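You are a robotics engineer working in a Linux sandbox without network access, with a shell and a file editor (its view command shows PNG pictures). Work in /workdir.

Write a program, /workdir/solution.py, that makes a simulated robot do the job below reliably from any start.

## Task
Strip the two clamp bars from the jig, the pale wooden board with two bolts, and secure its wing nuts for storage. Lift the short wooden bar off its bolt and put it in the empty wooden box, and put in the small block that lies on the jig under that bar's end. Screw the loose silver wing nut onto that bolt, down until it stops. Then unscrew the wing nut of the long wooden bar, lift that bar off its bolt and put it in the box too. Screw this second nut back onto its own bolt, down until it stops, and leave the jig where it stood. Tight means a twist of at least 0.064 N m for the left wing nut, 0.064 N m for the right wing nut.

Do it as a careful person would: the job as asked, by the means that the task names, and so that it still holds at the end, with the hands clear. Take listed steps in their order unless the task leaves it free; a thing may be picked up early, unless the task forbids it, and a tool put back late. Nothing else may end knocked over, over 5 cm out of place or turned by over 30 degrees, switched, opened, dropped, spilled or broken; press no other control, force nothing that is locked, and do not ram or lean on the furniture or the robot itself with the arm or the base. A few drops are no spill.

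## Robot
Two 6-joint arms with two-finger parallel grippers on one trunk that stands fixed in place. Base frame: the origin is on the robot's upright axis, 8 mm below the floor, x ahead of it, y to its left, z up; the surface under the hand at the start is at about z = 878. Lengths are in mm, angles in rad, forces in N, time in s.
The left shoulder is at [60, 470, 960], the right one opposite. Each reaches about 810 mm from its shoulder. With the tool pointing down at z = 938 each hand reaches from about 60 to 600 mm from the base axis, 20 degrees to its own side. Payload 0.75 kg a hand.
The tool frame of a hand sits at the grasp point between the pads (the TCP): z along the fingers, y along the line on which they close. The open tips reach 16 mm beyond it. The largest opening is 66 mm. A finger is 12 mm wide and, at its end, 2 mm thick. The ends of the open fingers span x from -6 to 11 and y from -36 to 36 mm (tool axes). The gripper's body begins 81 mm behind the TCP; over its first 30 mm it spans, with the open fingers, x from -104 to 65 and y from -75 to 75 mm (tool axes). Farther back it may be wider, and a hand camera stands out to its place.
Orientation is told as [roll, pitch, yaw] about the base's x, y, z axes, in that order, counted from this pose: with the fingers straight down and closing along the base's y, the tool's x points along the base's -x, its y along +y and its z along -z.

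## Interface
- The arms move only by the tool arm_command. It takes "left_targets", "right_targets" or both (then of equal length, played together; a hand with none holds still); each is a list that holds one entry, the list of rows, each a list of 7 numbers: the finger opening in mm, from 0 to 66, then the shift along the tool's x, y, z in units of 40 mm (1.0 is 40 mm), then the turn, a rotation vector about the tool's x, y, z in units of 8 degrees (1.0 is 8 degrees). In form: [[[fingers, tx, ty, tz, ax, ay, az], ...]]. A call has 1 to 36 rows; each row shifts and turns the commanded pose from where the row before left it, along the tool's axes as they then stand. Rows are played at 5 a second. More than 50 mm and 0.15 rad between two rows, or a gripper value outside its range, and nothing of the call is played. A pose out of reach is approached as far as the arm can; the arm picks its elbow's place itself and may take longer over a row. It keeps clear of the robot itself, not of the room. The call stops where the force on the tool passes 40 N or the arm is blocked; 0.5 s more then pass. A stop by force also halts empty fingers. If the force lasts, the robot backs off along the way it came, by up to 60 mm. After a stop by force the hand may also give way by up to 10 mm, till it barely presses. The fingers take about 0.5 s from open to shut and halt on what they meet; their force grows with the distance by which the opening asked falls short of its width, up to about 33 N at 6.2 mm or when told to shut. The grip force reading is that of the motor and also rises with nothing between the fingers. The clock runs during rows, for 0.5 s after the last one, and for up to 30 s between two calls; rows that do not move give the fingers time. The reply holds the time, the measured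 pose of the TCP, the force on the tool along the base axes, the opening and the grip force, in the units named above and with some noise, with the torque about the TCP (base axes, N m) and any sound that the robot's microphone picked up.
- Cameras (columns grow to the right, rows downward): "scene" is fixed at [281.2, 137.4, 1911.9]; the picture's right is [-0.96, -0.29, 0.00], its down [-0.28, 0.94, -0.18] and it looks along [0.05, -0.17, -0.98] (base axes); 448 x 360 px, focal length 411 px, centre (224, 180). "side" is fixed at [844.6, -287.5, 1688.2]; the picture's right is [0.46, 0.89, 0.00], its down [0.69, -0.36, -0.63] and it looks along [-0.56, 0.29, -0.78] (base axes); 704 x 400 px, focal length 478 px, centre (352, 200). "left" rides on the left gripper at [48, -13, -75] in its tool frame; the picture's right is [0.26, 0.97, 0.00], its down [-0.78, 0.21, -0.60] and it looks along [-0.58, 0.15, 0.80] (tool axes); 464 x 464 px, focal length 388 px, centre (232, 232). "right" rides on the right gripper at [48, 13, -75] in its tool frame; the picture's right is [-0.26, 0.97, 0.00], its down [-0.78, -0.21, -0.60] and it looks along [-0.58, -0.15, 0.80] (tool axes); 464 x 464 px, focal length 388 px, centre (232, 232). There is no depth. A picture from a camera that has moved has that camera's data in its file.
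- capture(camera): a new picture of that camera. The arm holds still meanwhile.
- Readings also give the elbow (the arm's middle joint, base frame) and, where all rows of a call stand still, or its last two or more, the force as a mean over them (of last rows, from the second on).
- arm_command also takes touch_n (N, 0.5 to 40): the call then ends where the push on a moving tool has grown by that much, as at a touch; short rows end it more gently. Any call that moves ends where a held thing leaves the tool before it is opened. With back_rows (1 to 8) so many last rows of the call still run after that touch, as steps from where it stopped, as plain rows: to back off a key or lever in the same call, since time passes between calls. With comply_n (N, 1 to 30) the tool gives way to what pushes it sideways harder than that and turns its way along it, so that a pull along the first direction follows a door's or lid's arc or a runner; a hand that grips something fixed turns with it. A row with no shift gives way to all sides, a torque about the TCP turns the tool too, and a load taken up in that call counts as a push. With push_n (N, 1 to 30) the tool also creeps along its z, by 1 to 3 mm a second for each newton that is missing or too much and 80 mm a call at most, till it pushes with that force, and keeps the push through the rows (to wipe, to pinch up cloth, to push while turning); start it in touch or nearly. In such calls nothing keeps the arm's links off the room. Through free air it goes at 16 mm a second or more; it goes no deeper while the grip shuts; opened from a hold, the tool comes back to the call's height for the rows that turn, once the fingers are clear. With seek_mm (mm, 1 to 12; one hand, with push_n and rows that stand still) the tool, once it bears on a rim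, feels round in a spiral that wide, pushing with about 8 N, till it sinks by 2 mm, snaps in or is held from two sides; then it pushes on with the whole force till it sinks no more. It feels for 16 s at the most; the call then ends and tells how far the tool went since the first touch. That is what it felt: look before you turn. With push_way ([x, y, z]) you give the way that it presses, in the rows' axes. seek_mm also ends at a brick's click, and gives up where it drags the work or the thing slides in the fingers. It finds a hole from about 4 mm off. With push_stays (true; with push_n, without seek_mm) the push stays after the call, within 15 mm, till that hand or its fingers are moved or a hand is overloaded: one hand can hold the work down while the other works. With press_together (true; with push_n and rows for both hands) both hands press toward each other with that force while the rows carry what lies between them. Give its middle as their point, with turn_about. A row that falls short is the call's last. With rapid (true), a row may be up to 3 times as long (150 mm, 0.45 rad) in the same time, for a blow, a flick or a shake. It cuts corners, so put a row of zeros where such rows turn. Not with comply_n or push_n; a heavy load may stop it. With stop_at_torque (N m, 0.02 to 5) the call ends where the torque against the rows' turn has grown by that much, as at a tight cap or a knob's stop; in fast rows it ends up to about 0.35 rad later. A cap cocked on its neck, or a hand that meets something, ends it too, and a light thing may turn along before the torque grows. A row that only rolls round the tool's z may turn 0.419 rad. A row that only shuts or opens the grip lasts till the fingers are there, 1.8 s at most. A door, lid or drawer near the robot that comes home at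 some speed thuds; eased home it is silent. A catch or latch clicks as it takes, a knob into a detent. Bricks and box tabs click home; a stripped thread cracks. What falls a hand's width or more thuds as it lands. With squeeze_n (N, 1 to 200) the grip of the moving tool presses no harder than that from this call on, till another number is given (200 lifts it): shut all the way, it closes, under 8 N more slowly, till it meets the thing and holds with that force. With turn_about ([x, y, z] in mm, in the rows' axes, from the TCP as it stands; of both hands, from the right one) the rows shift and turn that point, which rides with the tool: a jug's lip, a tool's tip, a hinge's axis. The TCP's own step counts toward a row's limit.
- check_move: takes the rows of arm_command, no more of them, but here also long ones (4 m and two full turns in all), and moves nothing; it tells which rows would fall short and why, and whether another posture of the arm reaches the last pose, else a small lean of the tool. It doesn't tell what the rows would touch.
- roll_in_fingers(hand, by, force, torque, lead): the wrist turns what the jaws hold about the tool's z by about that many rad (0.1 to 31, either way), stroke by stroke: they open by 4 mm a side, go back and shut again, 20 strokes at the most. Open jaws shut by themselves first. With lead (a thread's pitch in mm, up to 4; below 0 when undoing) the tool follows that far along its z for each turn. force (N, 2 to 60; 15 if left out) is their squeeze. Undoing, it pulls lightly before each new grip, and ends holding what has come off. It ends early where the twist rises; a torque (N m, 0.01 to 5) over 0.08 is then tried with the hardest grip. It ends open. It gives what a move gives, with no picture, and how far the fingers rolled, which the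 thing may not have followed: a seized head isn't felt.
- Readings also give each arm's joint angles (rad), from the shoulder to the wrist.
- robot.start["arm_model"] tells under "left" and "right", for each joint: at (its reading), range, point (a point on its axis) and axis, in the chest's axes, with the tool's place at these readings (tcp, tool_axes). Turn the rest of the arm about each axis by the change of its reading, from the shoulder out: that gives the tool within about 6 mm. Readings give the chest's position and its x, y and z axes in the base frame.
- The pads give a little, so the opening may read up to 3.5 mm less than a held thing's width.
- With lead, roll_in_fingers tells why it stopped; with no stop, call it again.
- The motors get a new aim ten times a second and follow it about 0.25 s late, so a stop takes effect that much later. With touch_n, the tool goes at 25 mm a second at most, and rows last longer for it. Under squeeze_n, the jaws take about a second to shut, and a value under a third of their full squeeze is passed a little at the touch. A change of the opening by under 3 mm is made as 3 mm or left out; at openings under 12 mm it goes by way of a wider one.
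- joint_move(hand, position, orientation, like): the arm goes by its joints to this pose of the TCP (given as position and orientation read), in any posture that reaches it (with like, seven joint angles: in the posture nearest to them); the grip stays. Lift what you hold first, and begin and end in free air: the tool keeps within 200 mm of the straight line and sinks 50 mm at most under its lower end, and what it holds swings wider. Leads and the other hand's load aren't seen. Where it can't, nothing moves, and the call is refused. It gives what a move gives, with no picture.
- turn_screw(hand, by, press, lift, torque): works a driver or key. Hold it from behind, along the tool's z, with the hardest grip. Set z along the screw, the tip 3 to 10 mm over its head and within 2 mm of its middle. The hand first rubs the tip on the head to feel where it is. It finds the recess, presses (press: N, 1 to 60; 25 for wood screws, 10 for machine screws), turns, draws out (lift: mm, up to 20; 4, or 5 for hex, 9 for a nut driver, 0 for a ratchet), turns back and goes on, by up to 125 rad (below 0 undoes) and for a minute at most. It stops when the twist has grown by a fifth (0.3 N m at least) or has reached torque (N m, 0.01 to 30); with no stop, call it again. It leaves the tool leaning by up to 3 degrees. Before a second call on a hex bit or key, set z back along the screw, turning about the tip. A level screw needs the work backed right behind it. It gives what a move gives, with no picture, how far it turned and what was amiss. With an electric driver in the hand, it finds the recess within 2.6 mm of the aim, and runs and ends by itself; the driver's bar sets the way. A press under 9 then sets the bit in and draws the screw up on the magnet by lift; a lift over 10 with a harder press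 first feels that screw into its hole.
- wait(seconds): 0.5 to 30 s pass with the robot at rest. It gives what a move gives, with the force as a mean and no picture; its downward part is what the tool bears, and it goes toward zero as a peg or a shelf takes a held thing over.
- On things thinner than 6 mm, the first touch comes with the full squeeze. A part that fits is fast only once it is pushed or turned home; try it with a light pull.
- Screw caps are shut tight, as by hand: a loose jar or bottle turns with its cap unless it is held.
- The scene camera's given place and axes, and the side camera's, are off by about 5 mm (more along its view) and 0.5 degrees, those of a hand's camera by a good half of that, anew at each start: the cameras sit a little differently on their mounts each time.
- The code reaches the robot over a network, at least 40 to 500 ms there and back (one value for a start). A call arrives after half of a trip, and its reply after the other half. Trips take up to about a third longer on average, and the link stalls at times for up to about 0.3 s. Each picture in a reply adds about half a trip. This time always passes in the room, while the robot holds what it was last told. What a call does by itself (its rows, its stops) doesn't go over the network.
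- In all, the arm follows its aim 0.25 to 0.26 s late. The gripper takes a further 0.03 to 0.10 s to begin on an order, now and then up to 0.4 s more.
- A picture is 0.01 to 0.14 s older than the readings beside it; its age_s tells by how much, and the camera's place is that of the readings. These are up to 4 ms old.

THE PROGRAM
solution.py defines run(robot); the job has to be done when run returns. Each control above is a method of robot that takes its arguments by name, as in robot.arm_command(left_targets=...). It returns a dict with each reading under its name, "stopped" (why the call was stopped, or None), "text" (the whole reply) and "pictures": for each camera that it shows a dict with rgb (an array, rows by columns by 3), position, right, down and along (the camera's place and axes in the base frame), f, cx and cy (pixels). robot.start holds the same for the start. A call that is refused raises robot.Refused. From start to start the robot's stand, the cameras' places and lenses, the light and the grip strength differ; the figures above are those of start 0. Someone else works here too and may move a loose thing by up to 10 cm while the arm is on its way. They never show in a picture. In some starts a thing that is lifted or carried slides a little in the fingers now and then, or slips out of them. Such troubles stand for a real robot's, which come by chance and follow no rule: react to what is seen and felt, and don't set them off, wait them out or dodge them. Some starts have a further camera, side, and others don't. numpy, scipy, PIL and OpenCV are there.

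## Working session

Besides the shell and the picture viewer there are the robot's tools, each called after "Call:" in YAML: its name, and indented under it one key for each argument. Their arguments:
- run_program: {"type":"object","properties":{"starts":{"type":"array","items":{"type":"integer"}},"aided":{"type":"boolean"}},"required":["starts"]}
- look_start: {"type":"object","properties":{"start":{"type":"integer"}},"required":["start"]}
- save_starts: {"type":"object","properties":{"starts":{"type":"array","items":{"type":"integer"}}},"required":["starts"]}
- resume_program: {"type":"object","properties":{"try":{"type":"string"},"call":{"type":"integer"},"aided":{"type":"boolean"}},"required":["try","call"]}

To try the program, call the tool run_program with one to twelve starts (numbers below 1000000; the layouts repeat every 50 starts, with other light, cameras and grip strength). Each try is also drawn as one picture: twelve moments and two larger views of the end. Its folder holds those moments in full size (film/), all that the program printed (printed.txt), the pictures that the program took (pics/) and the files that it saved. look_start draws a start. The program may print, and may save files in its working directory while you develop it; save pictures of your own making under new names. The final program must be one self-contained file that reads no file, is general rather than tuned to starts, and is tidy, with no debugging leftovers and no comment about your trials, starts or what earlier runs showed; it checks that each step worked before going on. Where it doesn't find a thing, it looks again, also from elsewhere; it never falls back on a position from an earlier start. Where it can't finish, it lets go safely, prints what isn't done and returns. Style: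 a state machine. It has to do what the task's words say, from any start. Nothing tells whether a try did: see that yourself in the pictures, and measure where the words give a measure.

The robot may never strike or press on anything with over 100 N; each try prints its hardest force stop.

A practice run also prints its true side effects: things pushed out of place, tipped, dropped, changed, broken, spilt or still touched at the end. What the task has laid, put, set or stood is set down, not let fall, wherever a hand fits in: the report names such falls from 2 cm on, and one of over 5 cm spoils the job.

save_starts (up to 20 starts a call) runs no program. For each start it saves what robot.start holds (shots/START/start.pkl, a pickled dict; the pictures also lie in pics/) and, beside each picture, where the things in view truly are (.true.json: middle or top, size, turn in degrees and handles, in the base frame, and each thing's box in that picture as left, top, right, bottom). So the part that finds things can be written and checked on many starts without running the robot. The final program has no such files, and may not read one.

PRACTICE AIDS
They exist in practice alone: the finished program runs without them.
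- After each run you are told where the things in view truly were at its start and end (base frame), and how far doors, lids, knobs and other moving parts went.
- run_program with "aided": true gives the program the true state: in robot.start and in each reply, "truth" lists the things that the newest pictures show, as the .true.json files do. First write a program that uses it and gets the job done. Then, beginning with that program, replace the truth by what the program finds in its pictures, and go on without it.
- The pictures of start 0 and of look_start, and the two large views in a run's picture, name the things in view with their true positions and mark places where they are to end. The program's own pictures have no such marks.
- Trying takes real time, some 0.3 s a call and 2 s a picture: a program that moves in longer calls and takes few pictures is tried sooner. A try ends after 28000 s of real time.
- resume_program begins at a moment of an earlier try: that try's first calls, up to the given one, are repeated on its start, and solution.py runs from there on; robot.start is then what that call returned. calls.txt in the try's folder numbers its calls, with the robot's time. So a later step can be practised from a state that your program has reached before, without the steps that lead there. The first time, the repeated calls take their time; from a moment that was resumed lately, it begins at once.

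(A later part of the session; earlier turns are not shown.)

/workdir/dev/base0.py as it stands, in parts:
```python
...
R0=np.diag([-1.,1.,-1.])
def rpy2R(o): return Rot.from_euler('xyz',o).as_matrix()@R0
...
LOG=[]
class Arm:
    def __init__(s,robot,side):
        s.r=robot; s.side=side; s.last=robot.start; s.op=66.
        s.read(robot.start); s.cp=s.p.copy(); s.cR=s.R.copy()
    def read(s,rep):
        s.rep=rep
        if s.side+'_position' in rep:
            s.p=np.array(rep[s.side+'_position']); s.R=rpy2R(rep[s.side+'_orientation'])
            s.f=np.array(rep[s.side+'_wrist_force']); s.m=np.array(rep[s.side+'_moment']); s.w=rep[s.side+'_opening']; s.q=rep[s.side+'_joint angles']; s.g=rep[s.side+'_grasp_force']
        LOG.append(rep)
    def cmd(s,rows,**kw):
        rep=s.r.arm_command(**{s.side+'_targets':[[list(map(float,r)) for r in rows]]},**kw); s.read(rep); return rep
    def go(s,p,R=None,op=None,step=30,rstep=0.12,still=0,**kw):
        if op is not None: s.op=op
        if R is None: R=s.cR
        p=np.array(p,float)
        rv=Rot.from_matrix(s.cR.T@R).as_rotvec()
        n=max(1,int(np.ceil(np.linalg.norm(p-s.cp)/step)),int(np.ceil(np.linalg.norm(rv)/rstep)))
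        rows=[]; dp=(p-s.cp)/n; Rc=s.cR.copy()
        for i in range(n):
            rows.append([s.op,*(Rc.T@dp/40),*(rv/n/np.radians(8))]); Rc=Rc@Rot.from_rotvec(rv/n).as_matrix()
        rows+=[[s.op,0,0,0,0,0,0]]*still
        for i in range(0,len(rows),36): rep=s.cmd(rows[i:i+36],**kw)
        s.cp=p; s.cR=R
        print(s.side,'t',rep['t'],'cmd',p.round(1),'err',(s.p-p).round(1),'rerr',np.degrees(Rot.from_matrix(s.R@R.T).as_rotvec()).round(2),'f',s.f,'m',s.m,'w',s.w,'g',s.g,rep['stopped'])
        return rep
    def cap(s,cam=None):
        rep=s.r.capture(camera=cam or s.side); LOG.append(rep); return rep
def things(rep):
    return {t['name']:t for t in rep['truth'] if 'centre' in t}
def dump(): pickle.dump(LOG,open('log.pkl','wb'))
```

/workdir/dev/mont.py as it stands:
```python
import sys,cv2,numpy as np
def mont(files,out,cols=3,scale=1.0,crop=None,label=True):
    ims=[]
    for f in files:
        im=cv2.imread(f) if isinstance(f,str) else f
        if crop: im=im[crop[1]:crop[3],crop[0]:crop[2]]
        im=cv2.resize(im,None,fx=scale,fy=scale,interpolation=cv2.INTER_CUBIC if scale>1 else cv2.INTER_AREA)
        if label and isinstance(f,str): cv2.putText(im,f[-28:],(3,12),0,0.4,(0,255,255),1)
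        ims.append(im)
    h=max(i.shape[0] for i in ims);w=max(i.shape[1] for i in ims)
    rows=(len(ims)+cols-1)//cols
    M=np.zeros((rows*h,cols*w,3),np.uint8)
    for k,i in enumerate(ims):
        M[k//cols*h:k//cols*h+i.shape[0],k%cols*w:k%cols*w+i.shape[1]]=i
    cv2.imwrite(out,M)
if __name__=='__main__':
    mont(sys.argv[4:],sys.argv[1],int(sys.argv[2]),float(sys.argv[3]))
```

```bash
cd /workdir; ls -R runs | head -60; cat runs/004_start0/calls.txt | cut -c1-250; head -c 3000 runs/004_start0/printed.txt
```

```text
runs:
004_start0

runs/004_start0:
calls.txt
film
film.png
log.pkl
pics
printed.txt
solution.py

runs/004_start0/film:
00_0s.png
01_0s.png
02_5s.png
03_5s.png
04_11s.png
05_11s.png
06_18s.png
07_18s.png
08_25s.png
09_25s.png
10_28s.png
11_28s.png

runs/004_start0/pics:
000_left.json
000_left.png
000_right.json
000_right.png
000_scene.json
000_scene.png
000_side.json
000_side.png
003_right.json
003_right.png
006_right.json
006_right.png
008_right.json
008_right.png
010_right.json
010_right.png
013_right.json
013_right.png
015_right.json
015_right.png
018_right.json
018_right.png
020_right.json
020_right.png
022_right.json
022_right.png
025_right.json
025_right.png
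1 2.0 s arm_command
2 3.7 s arm_command
3 3.9 s capture
4 5.1 s arm_command
5 5.3 s capture
6 7.4 s arm_command
7 7.6 s capture
8 9.1 s arm_command
9 9.3 s capture
10 11.1 s arm_command
11 11.3 s capture
12 15.3 s arm_command
13 15.5 s capture
14 18.1 s arm_command
15 18.3 s capture
16 19.5 s arm_command
17 19.8 s capture
18 22.4 s arm_command
19 22.6 s capture
20 25.2 s arm_command
21 25.4 s capture
22 27.4 s arm_command
dict_keys(['stopped', 'text', 't', 'left_position', 'left_orientation', 'left_wrist_force', 'left_moment', 'left_opening', 'left_grasp_force', 'left_joint angles', 'left_elbow', 'right_position', 'right_orientation', 'right_wrist_force', 'right_moment', 'right_opening', 'right_grasp_force', 'right_joint angles', 'right_elbow', 'chest position', 'chest axes', 'truth', 'pictures', 'arm_model'])
[{'name': 'short hold-down bar', 'centre': [405.0, 2.0, 912.0], 'size': [105.0, 27.0, 12.0], 'yaw': -34.0, 'tilt': 11, 'foot_top_z': [896.0, 928.0]}, {'name': 'kit box', 'top': [435.0, -195.0, 883.0], 'size': [222.0, 122.0], 'yaw': -93.0}, {'name': 'heel block', 'centre': [418.0, -24.0, 901.0], 'size': [36.0, 21.0, 14.0], 'yaw': -62.0, 'tilt': 5, 'foot_top_z': [893.0, 910.0]}, {'name': 'small parts jig', 'centre': [427.0, 135.0, 912.0], 'size': [356.0, 185.0, 72.0], 'yaw': -93.0, 'tilt': 5, 'foot_top_z': [869.0, 955.0]}, {'name': 'long hold-down bar', 'centre': [418.0, 104.0, 900.0], 'size': [172.0, 27.0, 12.0], 'yaw': -39.0, 'tilt': 5, 'foot_top_z': [887.0, 912.0]}, {'name': 'right wing nut', 'centre': [310.0, -90.0, 886.0], 'size': [30.0, 17.0, 16.0], 'yaw': -93.0, 'tilt': 0, 'foot_top_z': [878.0, 894.0]}, {'name': 'left wing nut', 'centre': [420.0, 101.0, 928.0], 'size': [19.0, 26.0, 16.0], 'yaw': -93.0, 'tilt': 5, 'foot_top_z': [919.0, 938.0]}, {'name': 'kit box',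 'centre': [435.0, -195.0, 908.0], 'size': [240.0, 140.0, 60.0], 'yaw': -93.0, 'tilt': 0, 'foot_top_z': [878.0, 938.0]}, {'name': 'pine offcut', 'centre': [574.0, -270.0, 888.0], 'size': [22.0, 20.0, 14.0], 'yaw': -128.0, 'tilt': 90, 'foot_top_z': [878.0, 897.0]}, {'name': 'pine offcut', 'centre': [580.0, -317.0, 885.0], 'size': [26.0, 20.0, 14.0], 'yaw': -11.0, 'tilt': 0, 'foot_top_z': [878.0, 892.0]}]
['Refused', 'start']
left t 2.0 cmd [ 250.  300. 1124.] err [ 1.6 -4.1 -2. ] rerr [0.06 0.52 0.11] f [ 8.7 -8.7  8. ] m [0.15 0.05 0.07] w 65.9 g 0.1 None
dict_keys(['stopped', 'text', 't', 'left_position', 'left_orientation', 'left_wrist_force', 'left_moment', 'left_opening', 'left_grasp_force', 'left_joint angles', 'left_elbow', 'right_position', 'right_orientation', 'right_wrist_force', 'right_moment', 'right_opening', 'right_grasp_force', 'right_joint angles', 'right_elbow', "left joints allow a turn about the tool's z of", 'chest position', 'chest axes', 'truth', 'pictures']) t: 2.0
left_position: [251.6, 295.9, 1122.0]
left_orientation: [0.001, 0.009, 0.002]
left_wrist_force: [8.7, -8.7, 8.0]
left_moment: [0.15, 0.05, 0.07]
left_opening: 65.9
left_grasp_force: 0.1
left_joint angles: [0.735, -0.307, 0.0, 1.684, 0.005, 1.772, 0.737]
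left_elbow: [35.0, 493.1, 1263.9]
right_position: [265.4, -116.8, 1124.3]
right_orientation: [-0.009, 0.007, 0.0]
right_wrist_force: [2.5, 4.7, 4.7]
right_moment: [-0.42, 0.16, -0.03]
right_opening: 65.9
right_grasp_force: 0.0
right_joint angles: [1.042, 0.216, 0.0, 1.07, 0.002, 1.864, 1.042]
right_elbow: [121.9, -363.8, 1240.0]
left joints allow a turn about the 
```

View /workdir/runs/004_start0/film.png

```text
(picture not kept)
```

```bash
cd /workdir; python3 -c "
import pickle
L=pickle.load(open('runs/004_start0/log.pkl','rb'))
for r in L[2:]:
    if 't' in r:
        ex=[l for l in r['text'].split('\n') if not l.startswith(('left_','chest','right_elbow','right_open','right_grasp','right_mom'))]
        print(' | '.join(ex))
"; python3 dev/mont.py /tmp/a.png 4 1 runs/004_start0/pics/0{03,06,08,10,13,15,18,20}_right.png
```

```text
t: 2.0 | right_position: [265.4, -116.8, 1124.3] | right_orientation: [-0.009, 0.007, 0.0] | right_wrist_force: [2.5, 4.7, 4.7] | right_joint angles: [1.042, 0.216, 0.0, 1.07, 0.002, 1.864, 1.042] | left joints allow a turn about the tool's z of: [3.665, -2.269]
t: 3.7 | right_position: [307.6, -91.8, 995.4] | right_orientation: [0.012, -0.005, 0.004] | right_wrist_force: [0.1, 2.0, 5.8] | right_joint angles: [0.99, 0.321, 0.0, 1.353, 0.003, 1.456, 0.986] | right joints allow a turn about the tool's z of: [1.92, -4.014]
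t: 5.1 | right_position: [308.5, -90.7, 940.2] | right_orientation: [0.012, -0.005, 0.004] | right_wrist_force: [0.4, 2.2, 6.4] | right_joint angles: [0.99, 0.361, 0.0, 1.478, 0.003, 1.29, 0.986] | right joints allow a turn about the tool's z of: [1.92, -4.014]
t: 7.4 | right_position: [354.1, -19.3, 1036.4] | right_orientation: [-0.002, 0.004, 0.002] | right_wrist_force: [-5.4, -9.5, -1.4] | right_joint angles: [0.991, 0.871, 0.0, 0.257, 0.003, 2.018, 0.99] | right hand out of reach, approached as far as the arm can: row 5 (row 5: the arm is stretched; short by 7.0 mm and 0.0 rad) | right joints allow a turn about the tool's z of: [1.92, -4.014]
t: 9.1 | right_position: [393.3, -18.4, 966.6] | right_orientation: [0.0, 0.004, 0.0] | right_wrist_force: [-16.6, -21.2, -5.3] | right_joint angles: [0.934, 0.867, 0.0, 0.51, 0.003, 1.768, 0.934] | right joints allow a turn about the tool's z of: [2.094, -3.84]
t: 11.1 | right_position: [394.3, -17.0, 960.3] | right_orientation: [-0.002, 0.002, -0.593] | right_wrist_force: [-5.4, -7.0, -2.0] | right_joint angles: [0.934, 0.871, 0.0, 0.524, 0.003, 1.747, 1.527] | right joints allow a turn about the tool's z of: [1.396, -4.538]
t: 15.3 | right_position: [394.4, -15.9, 959.6] | right_orientation: [0.002, 0.005, 0.995] | right_wrist_force: [9.1, 10.6, 4.7] | right_joint angles: [0.935, 0.892, 0.0, 0.489, 0.002, 1.768, -0.059] | right joints allow a turn about the tool's z of: [2.967, -2.967]
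t: 18.1 | right_position: [394.1, -17.0, 944.7] | right_orientation: [0.023, 0.012, 1.995] | right_wrist_force: [19.5, 25.8, 4.6] | right_joint angles: [0.935, 0.895, 0.0, 0.532, 0.0, 1.742, -1.059] | right joints allow a turn about the tool's z of: [4.014, -1.92]
t: 19.5 | right_position: [396.0, -8.2, 960.5] | right_orientation: [0.0, 0.001, 1.885] | right_wrist_force: [-2.2, -3.1, 1.3] | right_joint angles: [0.942, 1.023, 0.0, 0.225, -0.002, 1.895, -0.944] | right hand out of reach, approached as far as the arm can: row 2 (row 2: the arm is stretched; short by 11.0 mm and 0.105 rad) | right joints allow a turn about the tool's z of: [3.84, -2.094]
t: 22.4 | right_position: [395.6, -7.6, 962.1] | right_orientation: [0.002, -0.002, 0.889] | right_wrist_force: [-4.2, -6.5, -0.6] | right_joint angles: [0.942, 0.998, 0.0, 0.269, 0.002, 1.871, 0.054] | right joints allow a turn about the tool's z of: [2.967, -2.967]
t: 25.2 | right_position: [395.1, -8.0, 947.7] | right_orientation: [-0.018, 0.012, -0.117] | right_wrist_force: [9.7, 12.9, 1.5] | right_joint angles: [0.942, 1.002, 0.0, 0.314, 0.003, 1.848, 1.058] | right joints allow a turn about the tool's z of: [1.92, -4.014]
t: 27.4 | right_position: [414.7, -51.4, 999.1] | right_orientation: [-0.017, 0.037, 0.342] | right_wrist_force: [3.1, 4.9, -6.0] | right_joint angles: [0.866, 0.96, 0.0, 0.216, 0.003, 2.007, 0.524] | right hand out of reach, approached as far as the arm can: row 5 (row 5: the arm is stretched; short by 17.0 mm and 0.105 rad) | right joints allow a turn about the tool's z of: [2.443, -3.491]
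```

View /tmp/a.png

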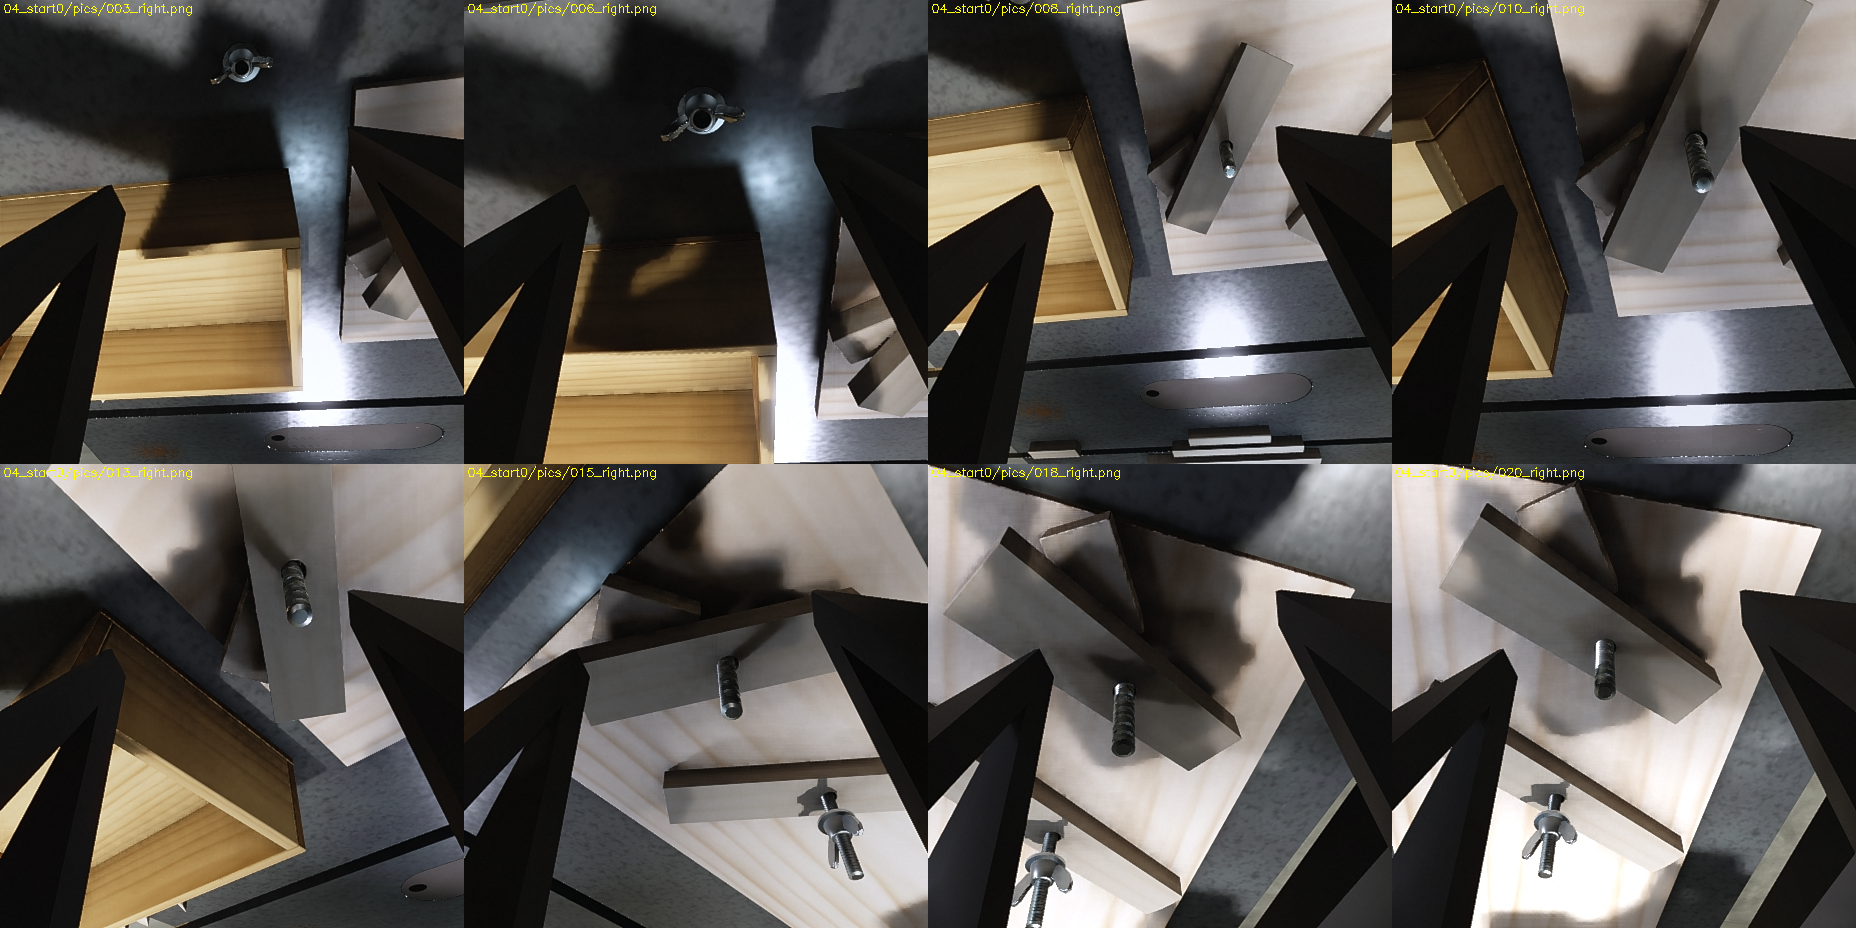

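```bash
cd /workdir; cat > dev/reach.py <<'E'
import json,pickle,numpy as np
rows=[]
for s in range(50):
    th=json.load(open(f'shots/{s}/pics/000_scene.true.json'))['things']
    d=pickle.load(open(f'shots/{s}/start.pkl','rb'))
    T={t['name']:t for t in th if 'centre' in t}
    sl=np.array(d['arm_model']['left']['point'][1])+d['chest position']; sr=np.array(d['arm_model']['right']['point'][1])+d['chest position']
    f=lambda n,sh:np.linalg.norm((np.array(T[n]['centre'])-sh)[:2])
    J=T['small parts jig']; y=np.radians(J['yaw']); Rz=np.array([[np.cos(y),-np.sin(y),0],[np.sin(y),np.cos(y),0],[0,0,1]])
    rel={n:(Rz.T@(np.array(T[n]['centre'])-J['centre'])) for n in T if n!='pine offcut' and n!='sanding block'}
    rows.append(rel)
    print(s,sl.round(),'S: L %.0f R %.0f | LN: L %.0f R %.0f | RN: L %.0f R %.0f | B: L %.0f R %.0f'%(f('short hold-down bar',sl),f('short hold-down bar',sr),f('left wing nut',sl),f('left wing nut',sr),f('right wing nut',sl),f('right wing nut',sr),f('kit box',sl),f('kit box',sr)),'tablez',T['kit box']['foot_top_z'][0])
for n in rows[0]:
    a=np.array([r[n] for r in rows]); print(n,a.mean(0).round(2),a.std(0).round(2))
m=d['arm_model']['left']; P=np.array(m['point']+[m['tcp']]); print(np.linalg.norm(np.diff(P,axis=0),axis=1))
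E
python3 dev/reach.py
```

```text
0 [ 60. 470. 960.] S: L 581 R 585 | LN: L 516 R 675 | RN: L 613 R 455 | B: L 763 R 465 tablez 878.0
1 [ 60. 470. 960.] S: L 503 R 677 | LN: L 437 R 763 | RN: L 538 R 545 | B: L 687 R 562 tablez 861.0
2 [ 60. 470. 960.] S: L 584 R 610 | LN: L 511 R 693 | RN: L 628 R 477 | B: L 774 R 518 tablez 863.0
3 [ 60. 470. 960.] S: L 503 R 575 | LN: L 428 R 668 | RN: L 552 R 449 | B: L 694 R 436 tablez 863.0
4 [ 60. 470. 960.] S: L 569 R 582 | LN: L 496 R 668 | RN: L 613 R 450 | B: L 759 R 473 tablez 878.0
5 [ 60. 470. 960.] S: L 559 R 579 | LN: L 492 R 671 | RN: L 592 R 452 | B: L 743 R 449 tablez 864.0
6 [ 60. 470. 960.] S: L 575 R 579 | LN: L 499 R 665 | RN: L 622 R 447 | B: L 765 R 478 tablez 874.0
7 [ 60. 470. 960.] S: L 555 R 656 | LN: L 499 R 747 | RN: L 571 R 527 | B: L 728 R 529 tablez 865.0
8 [ 60. 470. 960.] S: L 564 R 595 | LN: L 500 R 687 | RN: L 593 R 467 | B: L 745 R 468 tablez 874.0
9 [ 60. 470. 960.] S: L 574 R 609 | LN: L 501 R 693 | RN: L 617 R 476 | B: L 762 R 511 tablez 870.0
10 [ 60. 470. 960.] S: L 564 R 645 | LN: L 496 R 729 | RN: L 598 R 513 | B: L 748 R 543 tablez 868.0
11 [ 60. 470. 960.] S: L 572 R 550 | LN: L 495 R 638 | RN: L 622 R 419 | B: L 764 R 438 tablez 863.0
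12 [ 60. 470. 960.] S: L 551 R 582 | LN: L 478 R 672 | RN: L 594 R 452 | B: L 739 R 464 tablez 862.0
13 [ 60. 470. 960.] S: L 537 R 585 | LN: L 468 R 678 | RN: L 573 R 458 | B: L 721 R 450 tablez 861.0
14 [ 60. 470. 960.] S: L 598 R 611 | LN: L 534 R 698 | RN: L 627 R 479 | B: L 779 R 502 tablez 875.0
15 [ 60. 470. 960.] S: L 711 R 625 | LN: L 648 R 701 | RN: L 733 R 492 | B: L 889 R 552 tablez 875.0
16 [ 60. 470. 960.] S: L 619 R 525 | LN: L 547 R 614 | RN: L 658 R 394 | B: L 806 R 411 tablez 865.0
17 [ 60. 470. 960.] S: L 498 R 655 | LN: L 426 R 742 | RN: L 541 R 524 | B: L 686 R 543 tablez 875.0
18 [ 60. 470. 960.] S: L 595 R 519 | LN: L 522 R 611 | RN: L 638 R 391 | B: L 784 R 396 tablez 862.0
19 [ 60. 470. 960.] S: L 578 R 555 | LN: L 503 R 644 | RN: L 623 R 424 | B: L 768 R 441 tablez 878.0
20 [ 60. 470. 960.] S: L 582 R 690 | LN: L 533 R 779 | RN: L 587 R 559 | B: L 747 R 568 tablez 874.0
21 [ 60. 470. 960.] S: L 530 R 598 | LN: L 457 R 687 | RN: L 576 R 468 | B: L 720 R 480 tablez 869.0
22 [ 60. 470. 960.] S: L 543 R 604 | LN: L 469 R 691 | RN: L 588 R 473 | B: L 732 R 494 tablez 877.0
23 [ 60. 470. 960.] S: L 657 R 603 | LN: L 600 R 689 | RN: L 673 R 471 | B: L 830 R 497 tablez 879.0
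24 [ 60. 470. 960.] S: L 566 R 593 | LN: L 503 R 685 | RN: L 593 R 465 | B: L 746 R 463 tablez 870.0
25 [ 60. 470. 960.] S: L 565 R 546 | LN: L 491 R 638 | RN: L 610 R 418 | B: L 754 R 421 tablez 867.0
26 [ 60. 470. 960.] S: L 603 R 545 | LN: L 534 R 635 | RN: L 640 R 415 | B: L 789 R 428 tablez 861.0
27 [ 60. 470. 960.] S: L 548 R 550 | LN: L 474 R 642 | RN: L 593 R 423 | B: L 737 R 418 tablez 864.0
28 [ 60. 470. 960.] S: L 528 R 659 | LN: L 463 R 747 | RN: L 559 R 528 | B: L 710 R 545 tablez 874.0
29 [ 60. 470. 960.] S: L 549 R 576 | LN: L 479 R 668 | RN: L 589 R 447 | B: L 737 R 448 tablez 861.0
30 [ 60. 470. 960.] S: L 493 R 658 | LN: L 423 R 746 | RN: L 535 R 527 | B: L 681 R 543 tablez 870.0
31 [ 60. 470. 960.] S: L 514 R 617 | LN: L 443 R 707 | RN: L 558 R 488 | B: L 703 R 496 tablez 869.0
32 [ 60. 470. 960.] S: L 562 R 563 | LN: L 493 R 655 | RN: L 599 R 435 | B: L 747 R 432 tablez 862.0
33 [ 60. 470. 960.] S: L 551 R 592 | LN: L 480 R 680 | RN: L 593 R 462 | B: L 739 R 476 tablez 865.0
34 [ 60. 470. 960.] S: L 533 R 601 | LN: L 459 R 690 | RN: L 578 R 471 | B: L 723 R 486 tablez 876.0
35 [ 60. 470. 960.] S: L 657 R 579 | LN: L 597 R 667 | RN: L 675 R 448 | B: L 831 R 471 tablez 873.0
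36 [ 60. 470. 960.] S: L 574 R 604 | LN: L 513 R 695 | RN: L 598 R 475 | B: L 752 R 477 tablez 860.0
37 [ 60. 470. 960.] S: L 566 R 552 | LN: L 493 R 643 | RN: L 609 R 423 | B: L 754 R 429 tablez 877.0
38 [ 60. 470. 960.] S: L 602 R 533 | LN: L 530 R 623 | RN: L 643 R 402 | B: L 790 R 416 tablez 879.0
39 [ 60. 470. 960.] S: L 558 R 546 | LN: L 484 R 638 | RN: L 604 R 418 | B: L 748 R 419 tablez 868.0
40 [ 60. 470. 960.] S: L 544 R 624 | LN: L 475 R 712 | RN: L 579 R 493 | B: L 728 R 509 tablez 866.0
41 [ 60. 470. 960.] S: L 552 R 573 | LN: L 482 R 664 | RN: L 594 R 444 | B: L 740 R 447 tablez 876.0
42 [ 60. 470. 960.] S: L 514 R 638 | LN: L 443 R 724 | RN: L 557 R 506 | B: L 702 R 524 tablez 870.0
43 [ 60. 470. 960.] S: L 525 R 609 | LN: L 452 R 699 | RN: L 567 R 479 | B: L 712 R 488 tablez 878.0
44 [ 60. 470. 960.] S: L 569 R 579 | LN: L 504 R 670 | RN: L 602 R 451 | B: L 753 R 453 tablez 867.0
45 [ 60. 470. 960.] S: L 564 R 570 | LN: L 492 R 661 | RN: L 603 R 441 | B: L 750 R 449 tablez 877.0
46 [ 60. 470. 960.] S: L 495 R 653 | LN: L 425 R 742 | RN: L 537 R 522 | B: L 683 R 536 tablez 868.0
47 [ 60. 470. 960.] S: L 524 R 600 | LN: L 452 R 691 | RN: L 568 R 470 | B: L 713 R 476 tablez 879.0
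48 [ 60. 470. 960.] S: L 580 R 545 | LN: L 508 R 636 | RN: L 618 R 417 | B: L 766 R 418 tablez 876.0
49 [ 60. 470. 960.] S: L 581 R 560 | LN: L 512 R 651 | RN: L 616 R 432 | B: L 766 R 436 tablez 874.0
short hold-down bar [133.93 -15.74  -0.48] [0.44 0.77 0.5 ]
heel block [159.45  -1.53 -11.18] [0.38 0.89 0.38]
small parts jig [0. 0. 0.] [0. 0. 0.]
long hold-down bar [ 32.13  -7.69 -12.82] [0.43 0.41 0.38]
right wing nut [ 230.22 -106.73  -26.48] [0.79 1.28 0.5 ]
left wing nut [34.55 -5.97 16.  ] [0.38 0.43 0.  ]
kit box [330.06  23.41  -4.68] [0.45 1.77 0.47]
[ 48.           0.         305.90686491 199.95026882 100.02524681
 104.70864339  95.00684186]
```

```bash
cd /workdir; python3 - <<'E'
s=open('dev/base0.py').read()
s=s.replace("        print(s.side,'t'","        LOG[-1]['cmd']=(s.side,p.copy(),R.copy(),s.op)\n        if 'out of reach' in rep['text']: print('OUT OF REACH')\n        if s.verbose: print(s.side,'t'")
s=s.replace("class Arm:\n","class Arm:\n    verbose=False\n")
s=s.replace("rep=s.r.capture(camera=cam or s.side); LOG.append(rep); return rep","rep=s.r.capture(camera=cam or s.side); rep['state']=s.rep; LOG.append(rep); return rep")
open('dev/base0.py','w').write(s)
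E
cat > dev/e2.py <<'E'
def run(robot):
    T=things(robot.start); LOG.append(robot.start)
    R=Arm(robot,'right'); L=Arm(robot,'left')
    L.go([250,330,1124],R0)
    S=np.array(T['short hold-down bar']['centre']); N=np.array(T['right wing nut']['centre']); LN=np.array(T['left wing nut']['centre'])
    for p,yaw in [(N+[0,0,40],0),(N+[0,0,40],0.8),(N+[0,0,40],1.57),(N+[0,0,40],2.4),(N+[0,0,40],-0.8),(N+[0,0,40],-1.57)]:
        R.go(p,rpy2R([0,0,yaw])); R.cap()
    R.go(N+[0,0,110],R0)
    for op in (50,36,24,12,0,66):
        R.go(R.cp,op=op,still=3); R.cap()
    for yaw in (0,-0.8,-1.5,0,0.8,1.6,2.4,3.2,3.8):
        R.go(S+[0,0,150],rpy2R([0,0,yaw])); R.cap()
    for yaw in (3.8,3.2,2.4,1.6,0.8,0,-0.8,-1.5):
        R.go(S+[0,0,85],rpy2R([0,0,yaw])); R.cap()
    c=S+[0,0,110]
    R.go(c,R0)
    for ax in range(3):
        for d in list(range(0,16,2))+list(range(16,-16,-2))+list(range(-16,1,2)):
            R.go(c+np.eye(3)[ax]*d)
            if d in (16,-16): R.cap()
    R.go([250,-300,1124],R0)
    for yaw in (0,0.8,1.5,0,-0.8,-1.6,-2.4,-3.2):
        L.go(LN+[0,0,140],rpy2R([0,0,yaw])); L.cap()
    for yaw in (-3.2,-2.4,-1.6,-0.8,0,0.8,1.5):
        L.go(LN+[0,0,60],rpy2R([0,0,yaw])); L.cap()
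    L.go([250,330,1124],R0)
    L.cap('scene'); L.cap('side')
    dump()
E
cat dev/base0.py dev/e2.py > solution.py
```

```text
(no output)
```

Call:
run_program:
  starts: [18]
  aided: true

```text
start 18: the program ran to its end; ended at 221 s after 200 calls; force stops 0; side effects: none; picture: runs/005_start18/film.png
truly, at the start (base frame, mm): short hold-down bar middle [358.0, -45.0, 896.0], turned -35.0 degrees; kit box top [385.0, -243.0, 867.0], turned -94.0 degrees; heel block middle [371.0, -71.0, 885.0], turned -63.0 degrees; small parts jig middle [383.0, 88.0, 897.0], turned -94.0 degrees; long hold-down bar middle [373.0, 56.0, 884.0], turned -40.0 degrees; left wing nut middle [375.0, 54.0, 913.0], turned -94.0 degrees; right wing nut middle [261.0, -135.0, 870.0], turned -94.0 degrees; kit box middle [385.0, -243.0, 892.0], turned -94.0 degrees; pine offcut middle [526.0, -319.0, 873.0], turned 141.0 degrees; pine offcut middle [527.0, -367.0, 869.0], turned -13.0 degrees; pine offcut middle [515.0, -412.0, 869.0], turned -137.0 degrees
truly, at the end (base frame, mm): short hold-down bar middle [358.0, -45.0, 896.0], turned -35.0 degrees; kit box top [385.0, -243.0, 867.0], turned -94.0 degrees; heel block middle [371.0, -71.0, 885.0], turned -63.0 degrees; small parts jig middle [383.0, 88.0, 897.0], turned -94.0 degrees; long hold-down bar middle [373.0, 56.0, 884.0], turned -40.0 degrees; kit box middle [385.0, -243.0, 892.0], turned -94.0 degrees; right wing nut middle [261.0, -135.0, 870.0], turned -94.0 degrees; pine offcut middle [515.0, -412.0, 869.0], turned -137.0 degrees; pine offcut middle [527.0, -367.0, 869.0], turned -13.0 degrees; pine offcut middle [526.0, -319.0, 873.0], turned 141.0 degrees; sanding block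 middle [512.0, -592.0, 877.0], turned -86.0 degrees; left wing nut middle [375.0, 54.0, 913.0], turned -94.0 degrees
OUT OF REACH
OUT OF REACH
OUT OF REACH
OUT OF REACH
OUT OF REACH
OUT OF REACH
OUT OF REACH
OUT OF REACH
```

```bash
cd /workdir; cat > dev/ld.py <<'E'
import pickle,numpy as np,cv2,sys
sys.path.insert(0,'/workdir/dev')
from mont import mont
from scipy.spatial.transform import Rotation as Rot
np.set_printoptions(suppress=True,linewidth=200,precision=3)
def load(run): 
    import glob
    return pickle.load(open(glob.glob(f'/workdir/runs/{run}*/log.pkl')[0],'rb'))
def pics(L):
    out=[]
    for r in L:
        if 'taken' in r:
            for c,p in r['pictures'].items():
                p=dict(p); p['cam']=c; p['state']=r.get('state'); p['truth']=r.get('truth'); out.append(p)
    return out
def bgr(p): return np.ascontiguousarray(p['rgb'][...,::-1])
E
python3 - <<'E'
import sys; sys.path.insert(0,'dev')
from ld import *
L=load('005'); P=pics(L); print(len(P))
for r in L:
    if 'out of reach' in r['text']: print(r['t'],r['cmd'][1],[l for l in r['text'].split('\n') if 'reach' in l],r['right_joint angles'],r['left_joint angles'])
mont([bgr(p) for p in P[:12]],'/tmp/a.png',4)
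mont([bgr(p) for p in P[12:28]],'/tmp/b.png',4)
E
```

```text
52
16.5 [ 261. -135.  910.] ['right hand out of reach, approached as far as the arm can: row 15 (row 15: joint 6 at its end (1 is at the shoulder); short by 2.0 mm and 0.07 rad)'] [1.04, 0.204, 0.0, 1.813, -0.007, 1.119, -3.053] [0.634, -0.384, 0.0, 1.751, 0.005, 1.775, 0.632]
21.8 [ 261. -135.  980.] ['right hand out of reach, approached as far as the arm can: row 8 (row 8: joint 6 at its end (1 is at the shoulder); short by 5.0 mm and 0.122 rad)'] [1.047, 0.188, 0.0, 1.758, -0.017, 1.22, -3.051] [0.634, -0.384, 0.0, 1.751, 0.005, 1.775, 0.632]
35.7 [ 358.  -45. 1046.] ['right hand out of reach, approached as far as the arm can: row 1 (row 1: joint 6 at its end (1 is at the shoulder); short by 20.0 mm and 0.0 rad)'] [1.044, 0.162, 0.0, 1.763, -0.021, 1.225, -3.053] [0.634, -0.384, 0.0, 1.751, 0.005, 1.775, 0.632]
45.9 [ 358.  -45. 1046.] ['right hand out of reach, approached as far as the arm can: row 1 (row 1: joint 6 at its end (1 is at the shoulder); short by 2.0 mm and 0.105 rad)'] [1.044, 0.155, 0.0, 1.765, -0.028, 1.234, -3.053] [0.634, -0.384, 0.0, 1.751, 0.005, 1.775, 0.632]
47.2 [ 358.  -45. 1046.] ['right hand out of reach, approached as far as the arm can: row 1 (row 1: joint 6 at its end (1 is at the shoulder); short by 2.0 mm and 0.105 rad)'] [1.049, 0.155, 0.0, 1.765, -0.031, 1.234, -3.053] [0.634, -0.384, 0.0, 1.751, 0.005, 1.775, 0.632]
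48.6 [ 358.  -45. 1046.] ['right hand out of reach, approached as far as the arm can: row 1 (row 1: joint 6 at its end (1 is at the shoulder); short by 1.0 mm and 0.105 rad)'] [1.056, 0.155, 0.0, 1.765, -0.037, 1.232, -3.053] [0.634, -0.384, 0.0, 1.751, 0.005, 1.775, 0.632]
49.9 [ 358.  -45. 1046.] ['right hand out of reach, approached as far as the arm can: row 1 (row 1: joint 6 at its end (1 is at the shoulder); short by 1.0 mm and 0.105 rad)'] [1.061, 0.157, 0.0, 1.765, -0.042, 1.234, -3.053] [0.634, -0.384, 0.0, 1.751, 0.005, 1.775, 0.632]
51.4 [ 358.  -45. 1046.] ['right hand out of reach, approached as far as the arm can: row 1 (row 1: joint 6 at its end (1 is at the shoulder); short by 2.0 mm and 0.105 rad)'] [1.07, 0.157, 0.0, 1.766, -0.052, 1.232, -3.053] [0.634, -0.384, 0.0, 1.751, 0.005, 1.777, 0.632]
```

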